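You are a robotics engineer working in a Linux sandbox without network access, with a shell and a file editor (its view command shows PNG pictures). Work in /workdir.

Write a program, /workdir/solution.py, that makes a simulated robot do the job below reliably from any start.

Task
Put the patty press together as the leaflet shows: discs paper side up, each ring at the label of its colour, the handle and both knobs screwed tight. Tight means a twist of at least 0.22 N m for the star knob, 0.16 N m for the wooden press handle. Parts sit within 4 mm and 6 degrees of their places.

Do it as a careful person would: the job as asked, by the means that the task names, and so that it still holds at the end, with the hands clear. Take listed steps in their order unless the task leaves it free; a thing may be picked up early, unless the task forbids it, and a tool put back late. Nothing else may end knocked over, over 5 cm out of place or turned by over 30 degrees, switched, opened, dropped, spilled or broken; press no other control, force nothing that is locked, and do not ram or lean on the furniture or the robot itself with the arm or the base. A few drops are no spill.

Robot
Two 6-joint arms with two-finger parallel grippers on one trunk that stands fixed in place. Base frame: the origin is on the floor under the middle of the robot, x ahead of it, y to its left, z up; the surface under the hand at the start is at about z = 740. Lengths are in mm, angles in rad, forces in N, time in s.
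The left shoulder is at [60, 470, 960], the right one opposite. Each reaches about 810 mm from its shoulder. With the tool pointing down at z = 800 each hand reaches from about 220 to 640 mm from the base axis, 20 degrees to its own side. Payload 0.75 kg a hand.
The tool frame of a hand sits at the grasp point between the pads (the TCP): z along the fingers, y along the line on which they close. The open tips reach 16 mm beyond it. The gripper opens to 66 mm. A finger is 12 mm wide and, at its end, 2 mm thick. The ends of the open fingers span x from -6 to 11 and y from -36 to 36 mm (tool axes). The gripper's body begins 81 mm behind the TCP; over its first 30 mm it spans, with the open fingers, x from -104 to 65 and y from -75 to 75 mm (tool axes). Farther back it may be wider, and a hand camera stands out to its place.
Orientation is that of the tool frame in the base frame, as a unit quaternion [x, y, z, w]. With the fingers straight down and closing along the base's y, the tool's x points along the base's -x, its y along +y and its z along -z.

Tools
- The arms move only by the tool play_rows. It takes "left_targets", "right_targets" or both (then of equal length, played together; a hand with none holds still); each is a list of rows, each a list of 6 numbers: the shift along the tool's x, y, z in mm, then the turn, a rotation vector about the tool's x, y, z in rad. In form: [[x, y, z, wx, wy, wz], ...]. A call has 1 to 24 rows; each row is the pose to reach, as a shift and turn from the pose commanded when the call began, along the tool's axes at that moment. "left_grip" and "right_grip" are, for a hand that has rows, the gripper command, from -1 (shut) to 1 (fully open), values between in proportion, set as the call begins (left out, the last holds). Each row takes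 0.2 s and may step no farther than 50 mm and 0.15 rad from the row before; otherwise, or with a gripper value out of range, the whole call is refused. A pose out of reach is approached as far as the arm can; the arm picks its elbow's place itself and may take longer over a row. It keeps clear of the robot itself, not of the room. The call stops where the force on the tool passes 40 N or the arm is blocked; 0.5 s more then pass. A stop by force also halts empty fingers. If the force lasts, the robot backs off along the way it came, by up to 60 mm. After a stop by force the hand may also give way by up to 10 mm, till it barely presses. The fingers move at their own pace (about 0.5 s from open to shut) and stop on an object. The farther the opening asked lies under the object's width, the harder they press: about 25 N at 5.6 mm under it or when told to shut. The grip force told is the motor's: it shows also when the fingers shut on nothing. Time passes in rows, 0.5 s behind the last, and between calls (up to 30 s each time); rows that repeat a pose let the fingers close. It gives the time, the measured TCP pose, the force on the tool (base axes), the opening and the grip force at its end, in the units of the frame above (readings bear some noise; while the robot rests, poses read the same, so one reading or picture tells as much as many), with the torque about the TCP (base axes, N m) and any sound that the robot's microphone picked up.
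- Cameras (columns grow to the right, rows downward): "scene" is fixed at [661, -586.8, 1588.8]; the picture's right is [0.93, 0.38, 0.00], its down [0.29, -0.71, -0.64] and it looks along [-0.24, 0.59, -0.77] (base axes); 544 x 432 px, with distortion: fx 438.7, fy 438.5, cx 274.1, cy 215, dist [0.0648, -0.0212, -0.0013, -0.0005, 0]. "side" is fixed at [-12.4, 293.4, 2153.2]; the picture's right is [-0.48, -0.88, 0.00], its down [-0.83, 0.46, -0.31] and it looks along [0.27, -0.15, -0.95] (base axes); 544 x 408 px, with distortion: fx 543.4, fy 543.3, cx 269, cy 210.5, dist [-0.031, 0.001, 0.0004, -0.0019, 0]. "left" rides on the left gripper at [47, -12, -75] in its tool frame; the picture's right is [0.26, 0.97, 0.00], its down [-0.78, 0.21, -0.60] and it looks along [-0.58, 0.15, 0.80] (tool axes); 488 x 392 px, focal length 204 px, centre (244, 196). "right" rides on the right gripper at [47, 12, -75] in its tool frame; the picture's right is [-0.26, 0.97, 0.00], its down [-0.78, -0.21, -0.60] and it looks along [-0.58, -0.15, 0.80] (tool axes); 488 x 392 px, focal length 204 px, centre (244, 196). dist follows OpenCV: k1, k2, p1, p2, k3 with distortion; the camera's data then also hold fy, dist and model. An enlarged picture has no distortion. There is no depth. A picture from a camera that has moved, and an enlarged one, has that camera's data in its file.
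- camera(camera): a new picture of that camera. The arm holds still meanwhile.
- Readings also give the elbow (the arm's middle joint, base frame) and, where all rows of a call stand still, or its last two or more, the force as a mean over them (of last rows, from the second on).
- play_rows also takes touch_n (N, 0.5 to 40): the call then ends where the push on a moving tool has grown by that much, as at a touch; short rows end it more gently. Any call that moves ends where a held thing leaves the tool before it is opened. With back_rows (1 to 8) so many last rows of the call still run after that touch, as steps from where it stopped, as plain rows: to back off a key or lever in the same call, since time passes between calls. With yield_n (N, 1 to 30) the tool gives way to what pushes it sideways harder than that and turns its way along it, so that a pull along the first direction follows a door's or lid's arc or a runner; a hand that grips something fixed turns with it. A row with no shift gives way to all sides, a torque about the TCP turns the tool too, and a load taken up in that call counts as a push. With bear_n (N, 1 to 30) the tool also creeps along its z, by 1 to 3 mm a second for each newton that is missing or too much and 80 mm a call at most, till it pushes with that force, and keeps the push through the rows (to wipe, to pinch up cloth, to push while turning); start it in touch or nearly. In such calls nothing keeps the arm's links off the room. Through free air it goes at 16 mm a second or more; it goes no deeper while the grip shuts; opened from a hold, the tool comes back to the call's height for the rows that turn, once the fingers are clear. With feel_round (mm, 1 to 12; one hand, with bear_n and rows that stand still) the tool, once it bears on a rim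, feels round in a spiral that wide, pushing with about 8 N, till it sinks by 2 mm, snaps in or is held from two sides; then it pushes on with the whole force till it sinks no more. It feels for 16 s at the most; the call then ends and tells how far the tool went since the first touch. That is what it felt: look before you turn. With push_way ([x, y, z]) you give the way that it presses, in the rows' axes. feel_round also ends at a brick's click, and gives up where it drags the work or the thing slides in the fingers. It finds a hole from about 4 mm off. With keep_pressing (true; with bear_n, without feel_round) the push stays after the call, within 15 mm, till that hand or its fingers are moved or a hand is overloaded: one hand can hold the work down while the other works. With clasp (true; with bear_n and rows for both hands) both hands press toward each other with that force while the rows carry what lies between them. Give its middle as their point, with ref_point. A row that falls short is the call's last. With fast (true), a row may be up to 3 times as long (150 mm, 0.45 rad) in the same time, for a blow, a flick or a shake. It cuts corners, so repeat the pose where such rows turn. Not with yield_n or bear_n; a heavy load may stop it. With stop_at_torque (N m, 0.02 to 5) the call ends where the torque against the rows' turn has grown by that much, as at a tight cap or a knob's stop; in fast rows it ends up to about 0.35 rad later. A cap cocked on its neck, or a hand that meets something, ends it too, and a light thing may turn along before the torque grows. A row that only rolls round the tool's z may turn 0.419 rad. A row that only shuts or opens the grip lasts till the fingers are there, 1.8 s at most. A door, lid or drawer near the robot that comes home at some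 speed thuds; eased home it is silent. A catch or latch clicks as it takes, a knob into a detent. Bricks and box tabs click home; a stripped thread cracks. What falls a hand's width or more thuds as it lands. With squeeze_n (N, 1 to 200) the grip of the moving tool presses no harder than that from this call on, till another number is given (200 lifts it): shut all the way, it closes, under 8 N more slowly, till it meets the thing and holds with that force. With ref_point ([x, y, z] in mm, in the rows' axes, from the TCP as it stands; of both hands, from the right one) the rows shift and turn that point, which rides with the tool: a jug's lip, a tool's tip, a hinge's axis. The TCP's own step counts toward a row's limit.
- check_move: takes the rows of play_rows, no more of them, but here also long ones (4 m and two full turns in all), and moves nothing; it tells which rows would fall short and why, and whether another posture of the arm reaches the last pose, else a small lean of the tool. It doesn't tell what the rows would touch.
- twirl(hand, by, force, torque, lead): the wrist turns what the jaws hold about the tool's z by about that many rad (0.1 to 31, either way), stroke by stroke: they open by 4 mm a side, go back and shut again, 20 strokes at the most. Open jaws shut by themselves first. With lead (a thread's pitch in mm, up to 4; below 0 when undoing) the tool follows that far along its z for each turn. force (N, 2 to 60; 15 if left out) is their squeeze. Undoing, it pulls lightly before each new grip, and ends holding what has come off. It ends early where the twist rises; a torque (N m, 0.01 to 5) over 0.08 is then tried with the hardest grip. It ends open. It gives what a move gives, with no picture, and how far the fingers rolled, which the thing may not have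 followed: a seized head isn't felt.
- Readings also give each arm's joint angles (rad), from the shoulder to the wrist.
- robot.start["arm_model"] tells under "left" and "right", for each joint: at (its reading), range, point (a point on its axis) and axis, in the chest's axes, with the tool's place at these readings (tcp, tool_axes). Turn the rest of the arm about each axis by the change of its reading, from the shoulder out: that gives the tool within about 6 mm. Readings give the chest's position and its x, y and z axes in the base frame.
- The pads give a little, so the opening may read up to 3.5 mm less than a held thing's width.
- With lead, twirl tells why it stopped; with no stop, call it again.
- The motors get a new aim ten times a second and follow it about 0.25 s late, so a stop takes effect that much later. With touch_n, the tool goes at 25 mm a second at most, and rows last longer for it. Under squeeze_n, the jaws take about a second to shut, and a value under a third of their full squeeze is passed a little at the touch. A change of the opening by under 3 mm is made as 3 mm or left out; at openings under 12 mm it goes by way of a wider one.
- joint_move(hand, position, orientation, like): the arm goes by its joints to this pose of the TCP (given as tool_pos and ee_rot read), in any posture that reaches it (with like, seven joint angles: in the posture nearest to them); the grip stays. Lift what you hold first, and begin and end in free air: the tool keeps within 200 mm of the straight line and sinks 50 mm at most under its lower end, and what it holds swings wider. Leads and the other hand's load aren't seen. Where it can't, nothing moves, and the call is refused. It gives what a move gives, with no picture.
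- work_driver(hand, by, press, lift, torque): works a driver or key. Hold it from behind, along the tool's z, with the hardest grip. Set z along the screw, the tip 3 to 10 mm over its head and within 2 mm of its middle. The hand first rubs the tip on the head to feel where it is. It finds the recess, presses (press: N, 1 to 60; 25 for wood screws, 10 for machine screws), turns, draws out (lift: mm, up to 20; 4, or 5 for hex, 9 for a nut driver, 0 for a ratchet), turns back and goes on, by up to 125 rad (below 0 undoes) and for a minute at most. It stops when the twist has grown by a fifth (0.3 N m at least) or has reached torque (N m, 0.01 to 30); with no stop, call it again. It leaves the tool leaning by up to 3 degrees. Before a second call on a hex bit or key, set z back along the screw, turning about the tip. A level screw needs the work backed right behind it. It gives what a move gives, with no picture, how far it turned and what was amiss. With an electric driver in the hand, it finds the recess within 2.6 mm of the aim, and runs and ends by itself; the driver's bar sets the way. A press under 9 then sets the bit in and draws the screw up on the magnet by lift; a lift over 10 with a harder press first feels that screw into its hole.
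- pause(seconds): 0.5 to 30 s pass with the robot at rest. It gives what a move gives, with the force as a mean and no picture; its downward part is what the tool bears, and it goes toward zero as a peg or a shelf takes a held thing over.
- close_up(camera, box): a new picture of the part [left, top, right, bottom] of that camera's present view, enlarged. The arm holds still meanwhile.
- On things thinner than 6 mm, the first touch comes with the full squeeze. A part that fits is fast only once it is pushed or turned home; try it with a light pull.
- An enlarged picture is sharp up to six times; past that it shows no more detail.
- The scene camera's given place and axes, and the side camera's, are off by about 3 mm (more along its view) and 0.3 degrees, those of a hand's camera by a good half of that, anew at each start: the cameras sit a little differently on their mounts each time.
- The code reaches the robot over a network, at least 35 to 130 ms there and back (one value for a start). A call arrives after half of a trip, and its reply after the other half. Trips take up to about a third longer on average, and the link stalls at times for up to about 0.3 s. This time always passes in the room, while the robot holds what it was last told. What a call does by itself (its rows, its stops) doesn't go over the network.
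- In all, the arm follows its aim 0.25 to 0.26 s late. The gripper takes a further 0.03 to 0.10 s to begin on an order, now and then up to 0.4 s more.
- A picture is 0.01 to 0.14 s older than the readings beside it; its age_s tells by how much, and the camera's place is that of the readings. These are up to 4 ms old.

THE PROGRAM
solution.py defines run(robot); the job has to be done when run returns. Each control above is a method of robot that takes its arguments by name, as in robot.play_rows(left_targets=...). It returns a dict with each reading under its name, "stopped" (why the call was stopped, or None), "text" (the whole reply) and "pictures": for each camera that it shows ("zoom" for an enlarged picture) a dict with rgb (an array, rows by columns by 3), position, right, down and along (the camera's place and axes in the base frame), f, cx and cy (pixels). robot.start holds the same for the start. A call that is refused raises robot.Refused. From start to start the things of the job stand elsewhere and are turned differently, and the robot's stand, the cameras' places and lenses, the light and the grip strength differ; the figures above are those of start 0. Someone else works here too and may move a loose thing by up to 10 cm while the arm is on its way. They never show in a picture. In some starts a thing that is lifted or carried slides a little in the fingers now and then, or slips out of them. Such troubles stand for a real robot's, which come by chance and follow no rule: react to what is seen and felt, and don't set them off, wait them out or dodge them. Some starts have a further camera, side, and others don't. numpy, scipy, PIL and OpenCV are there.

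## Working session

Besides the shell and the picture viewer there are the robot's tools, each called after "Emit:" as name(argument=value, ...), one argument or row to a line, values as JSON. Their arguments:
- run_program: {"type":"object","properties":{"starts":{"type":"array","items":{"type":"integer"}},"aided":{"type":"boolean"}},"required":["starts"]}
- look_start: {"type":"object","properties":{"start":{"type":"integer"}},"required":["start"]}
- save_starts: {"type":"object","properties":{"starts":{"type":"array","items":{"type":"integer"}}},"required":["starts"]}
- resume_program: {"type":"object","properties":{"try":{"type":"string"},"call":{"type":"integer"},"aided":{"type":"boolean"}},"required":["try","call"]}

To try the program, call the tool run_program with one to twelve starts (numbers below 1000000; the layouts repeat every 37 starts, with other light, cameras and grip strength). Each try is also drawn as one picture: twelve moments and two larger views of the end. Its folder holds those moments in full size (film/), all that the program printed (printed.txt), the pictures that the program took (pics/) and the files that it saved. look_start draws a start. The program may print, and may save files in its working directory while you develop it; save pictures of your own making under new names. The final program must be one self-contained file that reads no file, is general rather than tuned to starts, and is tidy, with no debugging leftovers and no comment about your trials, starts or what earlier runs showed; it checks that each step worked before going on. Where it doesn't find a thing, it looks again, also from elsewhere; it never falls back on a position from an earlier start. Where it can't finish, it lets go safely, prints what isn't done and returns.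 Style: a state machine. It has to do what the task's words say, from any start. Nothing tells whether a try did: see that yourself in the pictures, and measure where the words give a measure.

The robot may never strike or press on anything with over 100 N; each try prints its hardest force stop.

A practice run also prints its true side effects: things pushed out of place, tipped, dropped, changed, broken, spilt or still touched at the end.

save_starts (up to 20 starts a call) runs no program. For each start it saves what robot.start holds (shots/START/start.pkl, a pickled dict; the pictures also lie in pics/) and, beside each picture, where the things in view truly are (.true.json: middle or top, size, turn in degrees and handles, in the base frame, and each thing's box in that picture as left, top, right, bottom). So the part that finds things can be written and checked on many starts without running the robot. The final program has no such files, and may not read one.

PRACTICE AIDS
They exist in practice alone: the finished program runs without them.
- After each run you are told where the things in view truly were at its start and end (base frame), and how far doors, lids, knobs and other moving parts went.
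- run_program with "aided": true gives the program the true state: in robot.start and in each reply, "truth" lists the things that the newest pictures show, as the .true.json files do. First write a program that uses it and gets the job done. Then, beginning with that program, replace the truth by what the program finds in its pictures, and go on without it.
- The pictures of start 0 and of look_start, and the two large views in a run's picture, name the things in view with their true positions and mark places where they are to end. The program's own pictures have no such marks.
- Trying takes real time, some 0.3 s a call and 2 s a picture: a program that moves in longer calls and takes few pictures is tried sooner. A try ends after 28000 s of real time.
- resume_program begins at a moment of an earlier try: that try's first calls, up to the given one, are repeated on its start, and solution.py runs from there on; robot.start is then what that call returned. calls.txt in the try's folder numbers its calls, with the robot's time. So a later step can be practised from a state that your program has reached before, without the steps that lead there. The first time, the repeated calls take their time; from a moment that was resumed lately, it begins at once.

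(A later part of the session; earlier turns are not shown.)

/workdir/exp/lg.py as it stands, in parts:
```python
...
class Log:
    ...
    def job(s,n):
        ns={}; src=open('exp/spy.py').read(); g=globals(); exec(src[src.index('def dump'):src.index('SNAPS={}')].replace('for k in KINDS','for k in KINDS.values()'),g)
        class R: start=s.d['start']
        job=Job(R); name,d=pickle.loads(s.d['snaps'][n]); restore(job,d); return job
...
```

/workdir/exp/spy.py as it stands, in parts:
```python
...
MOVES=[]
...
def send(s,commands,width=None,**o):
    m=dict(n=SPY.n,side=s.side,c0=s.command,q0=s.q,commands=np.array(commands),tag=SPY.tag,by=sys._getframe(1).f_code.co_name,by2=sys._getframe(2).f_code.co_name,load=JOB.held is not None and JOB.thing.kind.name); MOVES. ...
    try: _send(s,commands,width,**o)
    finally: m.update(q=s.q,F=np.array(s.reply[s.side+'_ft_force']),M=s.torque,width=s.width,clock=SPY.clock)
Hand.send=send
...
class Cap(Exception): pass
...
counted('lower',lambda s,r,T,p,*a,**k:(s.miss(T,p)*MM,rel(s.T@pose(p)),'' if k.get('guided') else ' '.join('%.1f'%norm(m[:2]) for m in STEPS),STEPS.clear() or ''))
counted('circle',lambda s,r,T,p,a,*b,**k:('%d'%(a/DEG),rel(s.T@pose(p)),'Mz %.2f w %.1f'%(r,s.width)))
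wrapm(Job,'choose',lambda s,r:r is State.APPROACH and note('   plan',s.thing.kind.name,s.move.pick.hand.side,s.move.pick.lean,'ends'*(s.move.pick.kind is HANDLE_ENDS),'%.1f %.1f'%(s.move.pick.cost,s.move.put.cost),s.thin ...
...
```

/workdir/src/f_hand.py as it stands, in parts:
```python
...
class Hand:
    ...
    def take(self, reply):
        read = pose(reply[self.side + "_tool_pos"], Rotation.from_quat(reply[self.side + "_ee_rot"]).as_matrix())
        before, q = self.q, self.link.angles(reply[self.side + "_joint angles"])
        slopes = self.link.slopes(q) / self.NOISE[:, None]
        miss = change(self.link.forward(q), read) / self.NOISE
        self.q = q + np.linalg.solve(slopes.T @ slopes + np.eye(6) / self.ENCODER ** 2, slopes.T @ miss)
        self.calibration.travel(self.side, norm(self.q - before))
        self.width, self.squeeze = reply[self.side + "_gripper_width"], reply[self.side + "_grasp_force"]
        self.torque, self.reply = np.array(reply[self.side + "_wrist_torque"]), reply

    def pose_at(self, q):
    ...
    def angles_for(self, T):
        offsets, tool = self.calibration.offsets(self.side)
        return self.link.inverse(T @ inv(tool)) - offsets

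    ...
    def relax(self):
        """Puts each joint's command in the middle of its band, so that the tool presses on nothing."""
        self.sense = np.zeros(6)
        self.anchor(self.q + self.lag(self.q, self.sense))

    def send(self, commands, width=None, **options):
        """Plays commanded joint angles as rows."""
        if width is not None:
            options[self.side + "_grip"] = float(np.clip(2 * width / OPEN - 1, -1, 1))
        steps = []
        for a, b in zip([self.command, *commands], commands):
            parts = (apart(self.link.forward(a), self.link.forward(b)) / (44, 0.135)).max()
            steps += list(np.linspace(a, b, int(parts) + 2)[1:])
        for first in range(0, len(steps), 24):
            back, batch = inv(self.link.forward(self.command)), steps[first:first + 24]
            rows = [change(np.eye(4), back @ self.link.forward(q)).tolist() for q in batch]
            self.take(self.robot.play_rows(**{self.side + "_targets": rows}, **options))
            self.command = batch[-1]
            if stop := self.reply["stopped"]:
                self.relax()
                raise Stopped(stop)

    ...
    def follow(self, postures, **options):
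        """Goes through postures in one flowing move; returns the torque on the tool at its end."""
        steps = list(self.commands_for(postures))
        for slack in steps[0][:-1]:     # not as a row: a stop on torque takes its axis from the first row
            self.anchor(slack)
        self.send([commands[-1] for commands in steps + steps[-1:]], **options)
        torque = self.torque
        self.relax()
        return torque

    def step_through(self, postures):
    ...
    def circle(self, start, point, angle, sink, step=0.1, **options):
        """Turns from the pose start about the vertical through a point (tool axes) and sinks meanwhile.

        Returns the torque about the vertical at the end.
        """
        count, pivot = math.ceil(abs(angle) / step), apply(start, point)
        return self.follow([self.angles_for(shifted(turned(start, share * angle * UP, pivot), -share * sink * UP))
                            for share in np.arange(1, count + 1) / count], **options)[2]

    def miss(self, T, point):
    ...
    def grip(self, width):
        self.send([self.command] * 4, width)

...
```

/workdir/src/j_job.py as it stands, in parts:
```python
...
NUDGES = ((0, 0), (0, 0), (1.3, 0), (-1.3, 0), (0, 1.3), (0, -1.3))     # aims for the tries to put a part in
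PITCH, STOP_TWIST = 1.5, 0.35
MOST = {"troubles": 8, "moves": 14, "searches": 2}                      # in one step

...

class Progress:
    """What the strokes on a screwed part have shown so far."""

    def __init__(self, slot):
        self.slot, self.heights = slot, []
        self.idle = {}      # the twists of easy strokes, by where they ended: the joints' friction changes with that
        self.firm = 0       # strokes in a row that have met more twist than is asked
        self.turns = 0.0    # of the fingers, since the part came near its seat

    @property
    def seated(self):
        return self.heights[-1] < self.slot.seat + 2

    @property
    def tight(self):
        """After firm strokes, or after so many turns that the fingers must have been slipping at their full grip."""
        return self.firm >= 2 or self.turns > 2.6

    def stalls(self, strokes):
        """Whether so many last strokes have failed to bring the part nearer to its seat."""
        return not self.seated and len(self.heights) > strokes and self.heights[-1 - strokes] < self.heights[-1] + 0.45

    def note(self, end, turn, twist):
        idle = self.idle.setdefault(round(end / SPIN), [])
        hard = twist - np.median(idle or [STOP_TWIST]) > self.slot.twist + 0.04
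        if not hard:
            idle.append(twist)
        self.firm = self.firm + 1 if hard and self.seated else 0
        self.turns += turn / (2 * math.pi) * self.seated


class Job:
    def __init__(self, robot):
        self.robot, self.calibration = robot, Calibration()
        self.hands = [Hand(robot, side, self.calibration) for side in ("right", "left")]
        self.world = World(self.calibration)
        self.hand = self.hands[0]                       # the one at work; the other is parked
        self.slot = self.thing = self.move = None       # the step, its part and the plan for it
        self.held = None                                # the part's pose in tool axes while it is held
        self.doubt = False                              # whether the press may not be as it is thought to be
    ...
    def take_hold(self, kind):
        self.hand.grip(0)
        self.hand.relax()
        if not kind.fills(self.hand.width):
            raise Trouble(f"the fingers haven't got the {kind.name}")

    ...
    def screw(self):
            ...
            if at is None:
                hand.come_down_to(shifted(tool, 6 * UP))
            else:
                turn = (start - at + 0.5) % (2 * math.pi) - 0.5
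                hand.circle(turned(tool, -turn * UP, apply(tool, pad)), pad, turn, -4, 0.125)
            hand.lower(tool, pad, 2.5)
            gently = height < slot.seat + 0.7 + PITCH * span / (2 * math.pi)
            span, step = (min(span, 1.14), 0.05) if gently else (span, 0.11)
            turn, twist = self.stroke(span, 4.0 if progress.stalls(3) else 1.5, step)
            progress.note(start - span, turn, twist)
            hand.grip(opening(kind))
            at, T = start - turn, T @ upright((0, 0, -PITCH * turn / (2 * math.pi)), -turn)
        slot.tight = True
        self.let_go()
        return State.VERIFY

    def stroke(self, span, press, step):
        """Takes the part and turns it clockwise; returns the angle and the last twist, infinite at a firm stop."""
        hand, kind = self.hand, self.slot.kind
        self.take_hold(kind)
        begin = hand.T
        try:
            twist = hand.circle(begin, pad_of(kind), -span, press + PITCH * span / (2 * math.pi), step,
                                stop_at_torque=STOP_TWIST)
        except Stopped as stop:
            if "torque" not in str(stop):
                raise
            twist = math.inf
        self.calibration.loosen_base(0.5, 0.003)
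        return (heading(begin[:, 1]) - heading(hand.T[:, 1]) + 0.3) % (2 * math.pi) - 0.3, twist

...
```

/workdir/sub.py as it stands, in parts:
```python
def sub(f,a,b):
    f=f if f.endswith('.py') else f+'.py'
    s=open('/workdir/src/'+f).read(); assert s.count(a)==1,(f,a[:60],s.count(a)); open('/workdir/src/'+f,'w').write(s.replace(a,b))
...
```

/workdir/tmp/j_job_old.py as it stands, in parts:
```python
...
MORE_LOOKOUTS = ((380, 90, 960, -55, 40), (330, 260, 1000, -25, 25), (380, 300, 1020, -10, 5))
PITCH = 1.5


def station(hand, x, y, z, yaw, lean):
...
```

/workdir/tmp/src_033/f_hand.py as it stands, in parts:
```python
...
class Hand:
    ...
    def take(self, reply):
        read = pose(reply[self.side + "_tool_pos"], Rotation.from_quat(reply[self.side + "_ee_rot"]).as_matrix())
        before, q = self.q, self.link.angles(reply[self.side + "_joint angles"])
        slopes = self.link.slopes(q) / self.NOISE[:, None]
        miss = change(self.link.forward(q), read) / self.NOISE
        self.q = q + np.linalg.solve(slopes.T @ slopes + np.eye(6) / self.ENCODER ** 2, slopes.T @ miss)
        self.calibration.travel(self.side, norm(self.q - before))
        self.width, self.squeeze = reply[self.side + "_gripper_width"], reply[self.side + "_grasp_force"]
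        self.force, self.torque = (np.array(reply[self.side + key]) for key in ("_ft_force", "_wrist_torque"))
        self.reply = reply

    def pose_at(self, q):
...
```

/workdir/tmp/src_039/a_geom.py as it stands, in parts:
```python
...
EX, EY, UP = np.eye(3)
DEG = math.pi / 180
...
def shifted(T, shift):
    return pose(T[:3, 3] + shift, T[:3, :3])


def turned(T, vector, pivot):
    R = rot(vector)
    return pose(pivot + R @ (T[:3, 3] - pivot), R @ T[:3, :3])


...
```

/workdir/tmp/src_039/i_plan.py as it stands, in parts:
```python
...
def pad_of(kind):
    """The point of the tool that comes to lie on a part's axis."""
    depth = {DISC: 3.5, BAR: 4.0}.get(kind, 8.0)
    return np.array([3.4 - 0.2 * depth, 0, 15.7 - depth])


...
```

```bash
cd /workdir && grep -n "screw handle" runs/039_start209/notes.txt runs/033_start26/notes.txt runs/032_start27/notes.txt; cat > exp/x_twist.py <<'E'

Progress.tight=property(lambda s:False)
Progress.stalls=lambda s,k:False
XS=dict(total=0,k=0,j=0)
IDLE=[0.05,0.1,0.15,0.2,0.05,0.1,0.15,0.2,0.03,0.08,0.12]
FIRM=[(0.1,0.05),(0.15,0.05),(0.2,0.05),(0.25,0.05),(0.3,0.05),(0.1,0.11),(0.15,0.11),(0.2,0.11),(0.25,0.11),(0.3,0.11),(0.1,0.05),(0.15,0.05),(0.2,0.05),(0.25,0.05),(0.3,0.05),(0.15,0.025),(0.2,0.025)]
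_stroke=Job.stroke
def stroke(s,span,press,step):
    global STOP_TWIST
    if XS['total']<1300:
        STOP_TWIST=IDLE[XS['k']] if XS['k']<len(IDLE) else 0.15; XS['k']+=1
        if XS['k']%2==0: step=0.05
    elif XS['total']<1400: STOP_TWIST=0.15; span=min(span,1.14); step=0.05
    else:
        if XS['j']>=len(FIRM): raise Cap()
        STOP_TWIST,step=FIRM[XS['j']]; XS['j']+=1; span=min(span,1.14)
    turn,twist=_stroke(s,span,press,step); XS['total']+=turn/DEG
    print('total %4d stop %.2f step %.3f span %3d turn %3d twist %.2f sq %.1f'%(XS['total'],STOP_TWIST,step,span/DEG,turn/DEG,twist,s.hand.squeeze))
    return turn,twist
Job.stroke=stroke
E
./mk resume 039_start209 1092 exp/x_twist.py && echo ok
```

```text
runs/039_start209/notes.txt:495:[1092] screw handle t=1088 cpu=100 real=1213
runs/033_start26/notes.txt:433:[950] screw handle t=1044 cpu=89 real=1083
runs/032_start27/notes.txt:516:[1114] screw handle t=1198 cpu=125 real=1321
ok
```

Emit:
resume_program(
  try="039_start209",
  call=1092,
)

```text
start 209: the program ran to its end; ended at 1605 s after 422 calls; force stops 0; side effects: none; picture: runs/040_start209/film.png
truly, at the start (base frame, mm): patty press base middle [460.0, -81.0, 797.0], turned -92.0 degrees; lifter disc middle [326.0, 168.0, 744.0], turned -164.0 degrees; red mould ring middle [476.0, 373.0, 753.0], turned 164.0 degrees; press follower middle [654.0, 194.0, 758.0], turned -154.0 degrees; lifter disc middle [306.0, 262.0, 744.0], turned 30.0 degrees; yellow mould ring middle [435.0, 145.0, 753.0], turned 105.0 degrees; press follower middle [578.0, 291.0, 758.0], turned 147.0 degrees; lifter disc middle [377.0, 346.0, 744.0], turned 58.0 degrees; green mould ring middle [486.0, 249.0, 753.0], turned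 -85.0 degrees; press follower middle [672.0, 365.0, 758.0], turned -43.0 degrees; press bar middle [364.0, -67.0, 752.0], turned -91.0 degrees; stop sleeve middle [344.0, -442.0, 763.0], turned 74.0 degrees; press spring middle [548.0, -75.0, 755.0], turned -84.0 degrees; stop sleeve middle [535.0, -381.0, 763.0], turned 156.0 degrees; press spring middle [299.0, -203.0, 755.0], turned -24.0 degrees; star knob middle [286.0, -113.0, 752.0], turned -90.0 degrees
truly, at the end (base frame, mm): patty press base middle [460.0, -81.0, 797.0], turned -92.0 degrees; lifter disc middle [470.0, -4.0, 758.0], turned -164.0 degrees; red mould ring middle [471.0, -5.0, 767.0], turned -1.0 degrees; press follower middle [464.0, -160.0, 781.0], turned 162.0 degrees; lifter disc middle [466.0, -159.0, 758.0], turned -43.0 degrees; yellow mould ring middle [468.0, -82.0, 767.0], turned 30.0 degrees; press follower middle [471.0, -5.0, 781.0], turned 72.0 degrees; lifter disc middle [468.0, -81.0, 758.0], turned -92.0 degrees; green mould ring middle [465.0, -160.0, 767.0], turned 155.0 degrees; press follower middle [468.0, -83.0, 781.0], turned -118.0 degrees; press bar middle [467.0, -82.0, 812.0], turned -92.0 degrees; stop sleeve middle [464.0, -218.0, 777.0], turned 135.0 degrees; press spring middle [303.0, -2.0, 755.0], turned -22.0 degrees; stop sleeve middle [472.0, 56.0, 777.0], turned -100.0 degrees; press spring middle [299.0, -203.0, 755.0], turned -24.0 degrees; star knob middle [286.0, -113.0, 752.0], turned -90.0 degrees
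total  119 stop 0.05 step 0.110 span 119 turn 119 twist 0.14 sq 21.6
total  239 stop 0.10 step 0.050 span 119 turn 119 twist 0.09 sq 20.7
total  359 stop 0.15 step 0.110 span 119 turn 119 twist 0.08 sq 20.8
total  478 stop 0.20 step 0.050 span 119 turn 119 twist 0.09 sq 20.7
total  598 stop 0.05 step 0.110 span 119 turn 119 twist 0.08 sq 21.1
total  717 stop 0.10 step 0.050 span 119 turn 119 twist 0.11 sq 20.9
total  837 stop 0.15 step 0.110 span 119 turn 119 twist 0.14 sq 20.7
total  957 stop 0.20 step 0.050 span 119 turn 119 twist 0.08 sq 21.2
total 1077 stop 0.03 step 0.110 span 119 turn 119 twist 0.12 sq 21.0
total 1196 stop 0.08 step 0.050 span 119 turn 119 twist 0.12 sq 20.9
total 1316 stop 0.12 step 0.110 span 119 turn 120 twist 0.12 sq 20.5
total 1381 stop 0.15 step 0.050 span  65 turn  64 twist 0.02 sq 20.8
total 1433 stop 0.15 step 0.050 span  65 turn  51 twist inf sq 20.7
total 1435 stop 0.10 step 0.050 span  65 turn   2 twist inf sq 21.4
total 1437 stop 0.15 step 0.050 span  65 turn   2 twist inf sq 20.7
total 1441 stop 0.20 step 0.050 span  65 turn   3 twist inf sq 20.5
total 1451 stop 0.25 step 0.050 span  65 turn   9 twist inf sq 20.9
total 1464 stop 0.30 step 0.050 span  65 turn  13 twist inf sq 20.5
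total 1471 stop 0.10 step 0.110 span  65 turn   6 twist inf sq 20.3
total 1480 stop 0.15 step 0.110 span  65 turn   9 twist inf sq 20.7
total 1490 stop 0.20 step 0.110 span  65 turn   9 twist inf sq 20.3
total 1523 stop 0.25 step 0.110 span  65 turn  33 twist inf sq 21.3
total 1587 stop 0.30 step 0.110 span  65 turn  63 twist 0.21 sq 20.0
total 1592 stop 0.10 step 0.050 span  65 turn   5 twist inf sq 20.2
total 1599 stop 0.15 step 0.050 span  65 turn   7 twist inf sq 20.2
total 1606 stop 0.20 step 0.050 span  65 turn   6 twist inf sq 20.8
total 1616 stop 0.25 step 0.050 span  65 turn   9 twist inf sq 20.5
total 1679 stop 0.30 step 0.050 span  65 turn  63 twist 0.25 sq 21.5
total 1686 stop 0.15 step 0.025 span  65 turn   6 twist inf sq 21.2
total 1694 stop 0.20 step 0.025 span  65 turn   7 twist inf sq 20.0
CAP
calls 1514 cpu 10 done 12
```

```bash
cd /workdir && ./mk resume 033_start26 950 exp/x_twist.py && echo ok
```

```text
ok
```

Emit:
resume_program(
  try="033_start26",
  call=950,
)

```text
start 26: the program ran to its end; ended at 1789 s after 530 calls; force stops 0; side effects: none; picture: runs/041_start26/film.png
truly, at the start (base frame, mm): patty press base middle [479.0, 3.0, 797.0], turned -94.0 degrees; lifter disc middle [372.0, 182.0, 744.0], turned -61.0 degrees; red mould ring middle [480.0, 411.0, 753.0], turned 91.0 degrees; press follower middle [585.0, -57.0, 758.0], turned 5.0 degrees; lifter disc middle [387.0, 300.0, 744.0], turned -159.0 degrees; yellow mould ring middle [587.0, 151.0, 753.0], turned -83.0 degrees; press follower middle [641.0, 272.0, 758.0], turned -69.0 degrees; lifter disc middle [389.0, 405.0, 744.0], turned 136.0 degrees; green mould ring middle [489.0, 321.0, 753.0], turned -119.0 degrees; press follower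 middle [601.0, 391.0, 758.0], turned -105.0 degrees; press bar middle [368.0, -47.0, 752.0], turned 91.0 degrees; stop sleeve middle [559.0, -232.0, 763.0], turned 25.0 degrees; press spring middle [698.0, -339.0, 755.0], turned -100.0 degrees; stop sleeve middle [683.0, -386.0, 763.0], turned -80.0 degrees; press spring middle [447.0, -364.0, 755.0], turned -10.0 degrees; star knob middle [436.0, -199.0, 752.0], turned 4.0 degrees
truly, at the end (base frame, mm): patty press base middle [479.0, 3.0, 797.0], turned -94.0 degrees; lifter disc middle [486.0, 2.0, 758.0], turned -31.0 degrees; red mould ring middle [491.0, 81.0, 767.0], turned 165.0 degrees; press follower middle [482.0, -76.0, 781.0], turned -85.0 degrees; lifter disc middle [491.0, 80.0, 758.0], turned 67.0 degrees; yellow mould ring middle [486.0, 3.0, 767.0], turned -54.0 degrees; press follower middle [487.0, 2.0, 781.0], turned -25.0 degrees; lifter disc middle [481.0, -75.0, 758.0], turned 1.0 degrees; green mould ring middle [481.0, -76.0, 767.0], turned -74.0 degrees; press follower middle [492.0, 80.0, 781.0], turned -164.0 degrees; press bar middle [486.0, 1.0, 812.0], turned 86.0 degrees; stop sleeve middle [495.0, 139.0, 777.0], turned 58.0 degrees; press spring middle [698.0, -339.0, 755.0], turned -100.0 degrees; stop sleeve middle [478.0, -134.0, 777.0], turned -32.0 degrees; press spring middle [447.0, -364.0, 755.0], turned -10.0 degrees; star knob middle [436.0, -199.0, 752.0], turned 4.0 degrees
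9 stop 0.10 step 0.050 span  74 turn  74 twist 0.18 sq 21.8
total  223 stop 0.15 step 0.110 span  74 turn  74 twist 0.18 sq 22.3
total  297 stop 0.20 step 0.050 span  74 turn  74 twist 0.18 sq 21.7
total  372 stop 0.05 step 0.110 span  74 turn  74 twist 0.15 sq 22.1
total  446 stop 0.10 step 0.050 span  74 turn  74 twist 0.20 sq 22.0
total  521 stop 0.15 step 0.110 span  74 turn  74 twist 0.15 sq 22.3
total  595 stop 0.20 step 0.050 span  74 turn  74 twist 0.18 sq 21.9
total  669 stop 0.03 step 0.110 span  74 turn  74 twist 0.20 sq 21.8
total  744 stop 0.08 step 0.050 span  74 turn  74 twist 0.18 sq 22.0
total  818 stop 0.12 step 0.110 span  74 turn  74 twist 0.25 sq 21.8
total  893 stop 0.15 step 0.050 span  74 turn  74 twist 0.16 sq 21.5
total  967 stop 0.15 step 0.110 span  74 turn  74 twist 0.17 sq 21.9
total 1042 stop 0.15 step 0.050 span  74 turn  74 twist 0.14 sq 21.6
total 1116 stop 0.15 step 0.110 span  74 turn  74 twist 0.16 sq 22.1
total 1181 stop 0.15 step 0.050 span  65 turn  65 twist 0.17 sq 21.9
total 1245 stop 0.15 step 0.050 span  65 turn  64 twist 0.14 sq 21.6
total 1311 stop 0.15 step 0.050 span  65 turn  65 twist 0.19 sq 21.9
total 1376 stop 0.15 step 0.050 span  65 turn  65 twist 0.14 sq 21.9
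total 1440 stop 0.15 step 0.050 span  65 turn  63 twist 0.37 sq 20.4
total 1449 stop 0.10 step 0.050 span  65 turn   9 twist inf sq 22.1
total 1456 stop 0.15 step 0.050 span  65 turn   6 twist inf sq 21.5
total 1520 stop 0.20 step 0.050 span  65 turn  64 twist 0.30 sq 20.0
total 1584 stop 0.25 step 0.050 span  65 turn  64 twist 0.33 sq 20.6
total 1648 stop 0.30 step 0.050 span  65 turn  63 twist 0.33 sq 20.1
total 1663 stop 0.10 step 0.110 span  65 turn  15 twist inf sq 22.5
total 1679 stop 0.15 step 0.110 span  65 turn  15 twist inf sq 21.1
total 1744 stop 0.20 step 0.110 span  65 turn  64 twist 0.28 sq 20.4
total 1808 stop 0.25 step 0.110 span  65 turn  64 twist 0.41 sq 21.8
total 1872 stop 0.30 step 0.110 span  65 turn  63 twist 0.36 sq 22.5
total 1875 stop 0.10 step 0.050 span  65 turn   3 twist inf sq 21.7
total 1939 stop 0.15 step 0.050 span  65 turn  63 twist 0.38 sq 20.5
total 2003 stop 0.20 step 0.050 span  65 turn  63 twist 0.39 sq 20.8
total 2067 stop 0.25 step 0.050 span  65 turn  63 twist 0.37 sq 21.3
total 2131 stop 0.30 step 0.050 span  65 turn  63 twist 0.36 sq 22.3
total 2195 stop 0.15 step 0.025 span  65 turn  64 twist 0.26 sq 20.3
total 2259 stop 0.20 step 0.025 span  65 turn  63 twist 0.37 sq 19.7
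CAP
calls 1480 cpu 10 done 12
```

```bash
cd /workdir && cat > tmp/ed.py <<'E'
from sub import *
J='src/j_job.py'; F='src/f_hand.py'
import os
s=open(J).read()
a=s.index('class Progress:'); b=s.index('class Job:')
s=s[:a]+'''class Progress:
    """What the strokes on a screwed part have shown so far."""

    def __init__(self, slot):
        self.slot, self.heights = slot, []
        self.firm = 0       # strokes in a row that have ended at the seat on more twist than is asked
        self.turns = 0.0    # of the fingers, since the part came near its seat

    @property
    def seated(self):
        return self.heights[-1] < self.slot.seat + 2

    @property
    def tight(self):
        """After firm strokes, or after so many turns that the fingers must have been slipping at their full grip."""
        return self.firm >= 2 or self.turns > 3

    def stalls(self, strokes):
        """Whether so many last strokes have failed to bring the part nearer to its seat."""
        heights = self.heights[-1 - strokes:]
        return not self.seated and len(heights) > strokes and max(heights) < heights[-1] + 0.45

    def note(self, turn, firm):
        self.firm = self.firm + 1 if firm and self.seated else 0
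        self.turns += turn / (2 * math.pi) * self.seated


'''+s[b:]
def rep(s,a,b):
    assert s.count(a)==1,a
    return s.replace(a,b)
s=rep(s,'''PITCH, STOP_TWIST = 1.5, 0.35
''','''PITCH = 1.5
TWIST_MARGIN = 1.55                                                     # of the twist that is asked
''')
s=rep(s,'''            turn, twist = self.stroke(span, 4.0 if progress.stalls(3) else 1.5, step)
            progress.note(start - span, turn, twist)
''','''            turn, firm = self.stroke(span, 4.0 if progress.stalls(3) else 1.5, step)
            progress.note(turn, firm)
''')
s=rep(s,'''        """Takes the part and turns it clockwise; returns the angle and the last twist, infinite at a firm stop."""
        hand, kind = self.hand, self.slot.kind
        self.take_hold(kind)
        begin = hand.T
        try:
            twist = hand.circle(begin, pad_of(kind), -span, press + PITCH * span / (2 * math.pi), step,
                                stop_at_torque=STOP_TWIST)
        except Stopped as stop:
            if "torque" not in str(stop):
                raise
            twist = math.inf
''','''        """Takes the part and turns it clockwise; returns the angle and whether the twist has stopped the turn."""
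        hand, kind = self.hand, self.slot.kind
        self.take_hold(kind)
        begin, firm = hand.T, False
        try:
            hand.circle(begin, pad_of(kind), -span, press + PITCH * span / (2 * math.pi), step,
                        stop_at_torque=TWIST_MARGIN * self.slot.twist)
        except Stopped as stop:
            if "torque" not in str(stop):
                raise
            firm = True
''')
s=rep(s,"% (2 * math.pi) - 0.3, twist","% (2 * math.pi) - 0.3, firm")
open(J,'w').write(s)
s=open(F).read()
s=rep(s,'''        self.torque, self.reply = np.array(reply[self.side + "_wrist_torque"]), reply
''','''        self.reply = reply
''')
s=rep(s,'''"""Goes through postures in one flowing move; returns the torque on the tool at its end."""''','''"""Goes through postures in one flowing move."""''')
s=rep(s,'''        torque = self.torque
        self.relax()
        return torque
''','''        self.relax()
''')
s=rep(s,'''        """Turns from the pose start about the vertical through a point (tool axes) and sinks meanwhile.

        Returns the torque about the vertical at the end.
        """
''','''        """Turns from the pose start about the vertical through a point (tool axes) and sinks meanwhile."""
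''')
s=rep(s,'''        return self.follow([self.angles_for(shifted(turned(start, share * angle * UP, pivot), -share * sink * UP))
                            for share in np.arange(1, count + 1) / count], **options)[2]
''','''        self.follow([self.angles_for(shifted(turned(start, share * angle * UP, pivot), -share * sink * UP))
                     for share in np.arange(1, count + 1) / count], **options)
''')
open(F,'w').write(s)
S='exp/spy.py'; s=open(S).read()
s=s.replace("M=s.torque,","M=np.array(s.reply[s.side+'_wrist_torque']),")
s=rep(s,"'Mz %.2f w %.1f'%(r,s.width)","'Mz %.2f w %.1f'%([m for m in MOVES if m['by']=='follow'][-1]['M'][2],s.width)")
open(S,'w').write(s)
E
PYTHONPATH=/workdir python3 tmp/ed.py && grep -n "torque\|STOP_TWIST" src/*.py | cut -c1-170; grep -n "\.follow(\|\.circle(" src/[f-j]*.py | cut -c1-150
```

```text
src/f_hand.py:184:        for slack in steps[0][:-1]:     # not as a row: a stop on torque takes its axis from the first row
src/j_job.py:449:                        stop_at_torque=TWIST_MARGIN * self.slot.twist)
src/j_job.py:451:            if "torque" not in str(stop):
src/f_hand.py:219:        self.follow(self.arc(self.T, T), **options)
src/f_hand.py:227:        self.follow([self.angles_for(shifted(turned(start, share * angle * UP, pivot), -share * sink * UP))
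src/j_job.py:99:        self.hand.follow(route(self.hand, target, self.world.room(), self.outline()))
src/j_job.py:313:            pick.follow(thing.T)
src/j_job.py:326:            pick.follow(resting(thing))
src/j_job.py:378:            hand.circle(hand.T, foot, -40 * DEG, 1.5)
src/j_job.py:430:                hand.circle(turned(tool, -turn * UP, apply(tool, pad)), pad, turn, -4, 0.125)
src/j_job.py:448:            hand.circle(begin, pad_of(kind), -span, press + PITCH * span / (2 * math.pi), step,
```

```bash
cd /workdir && ./py exp/tight2.py 039 035 033 032 030 2>&1 | grep "knob" | awk '{print}' | cut -c1-150 | grep -v "S     S$"; echo; ./py exp/tight2.py 039 035 033 032 030 2>&1 | grep "knob" | awk '{print $6}' | sort -n | tr '\n' ' '
```

```text
039_start191 knob n 10 total  647 to first firm None max ex -0.01 two -0.01  end  0.01  0.03 -0.02  0.02
035_start150 knob n 36 total 2147 to first firm 2144 max ex 0.08 two 0.02  end -0.13 -0.01  0.32     S
035_start152 knob n 36 total 2134 to first firm 2127 max ex 0.04 two 0.02  end  0.00 -0.05  0.33     S
032_start20 knob n 20 total 2197 to first firm 2132 max ex 0.03 two 0.01  end  0.03  0.11     S  0.17
032_start28 knob n 36 total 2165 to first firm 2145 max ex 0.03 two 0.00  end -0.02 -0.04  0.23     S
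032_start30 knob n 36 total 2198 to first firm 2198 max ex 0.08 two 0.03  end  0.00  0.01  0.11  0.27
032_start30 knob n 21 total 2165 to first firm 2160 max ex 0.02 two 0.01  end -0.18 -0.09  0.42     S
030_start14 knob n 36 total 2154 to first firm 2148 max ex 0.04 two 0.02  end  0.00  0.03  0.29     S
030_start17 knob n 36 total 2181 to first firm 2177 max ex 0.07 two 0.04  end -0.01 -0.01  0.25     S

647 1566 2106 2107 2107 2109 2120 2127 2129 2129 2130 2130 2130 2131 2131 2132 2132 2132 2133 2133 2133 2133 2133 2133 2133 2133 2133 2134 2134 2134 2134 2134 2134 2135 2135 2135 2135 2135 2135 2135 2135 2135 2136 2136 2136 2136 2136 2136 2136 2136 2137 2137 2137 2137 2137 2137 2138 2138 2138 2139 2141 2142 2142 2143 2143 2144 2146 2147 2148 2148 2148 2148 2148 2149 2149 2149 2149 2149 2149 2151 2151 2151 2152 2153 2154 2154 2155 2157 2161 2161 2161 2164 2165 2165 2167 2171 2173 2177 2178 2180 2181 2182 2182 2186 2191 2193 2197 2198 2223 2237 2281 
```

```bash
cd /workdir && cat > tmp/ed.py <<'E'
from sub import *
J='src/j_job.py'
sub(J,'''        self.firm = 0       # strokes in a row that have ended at the seat on more twist than is asked
        self.turns = 0.0    # of the fingers, since the part came near its seat
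''','''        self.firm = 0       # strokes near the seat that have ended on more twist than is asked
        self.turns = 0.0    # of the fingers near the seat
''')
sub(J,'''        self.firm = self.firm + 1 if firm and self.seated else 0
        self.turns += turn / (2 * math.pi) * self.seated
''','''        if self.seated:
            self.firm += firm
            self.turns += turn / (2 * math.pi)
''')
E
PYTHONPATH=/workdir python3 tmp/ed.py && sed -n 24,70p src/j_job.py && rm -rf tmp/src_042 && cp -r src tmp/src_042 && ./mk spy && echo built
```

```text
Traceback (most recent call last):
  File "/workdir/tmp/ed.py", line 3, in <module>
    sub(J,'''        self.firm = 0       # strokes in a row that have ended at the seat on more twist than is asked
    ~~~^^^^^^^^^^^^^^^^^^^^^^^^^^^^^^^^^^^^^^^^^^^^^^^^^^^^^^^^^^^^^^^^^^^^^^^^^^^^^^^^^^^^^^^^^^^^^^^^^^^^^^^^^^^^
  File "/workdir/sub.py", line 3, in sub
    s=open('/workdir/src/'+f).read(); assert s.count(a)==1,(f,a[:60],s.count(a)); open('/workdir/src/'+f,'w').write(s.replace(a,b))
      ~~~~^^^^^^^^^^^^^^^^^^^
FileNotFoundError: [Errno 2] No such file or directory: '/workdir/src/src/j_job.py'
```

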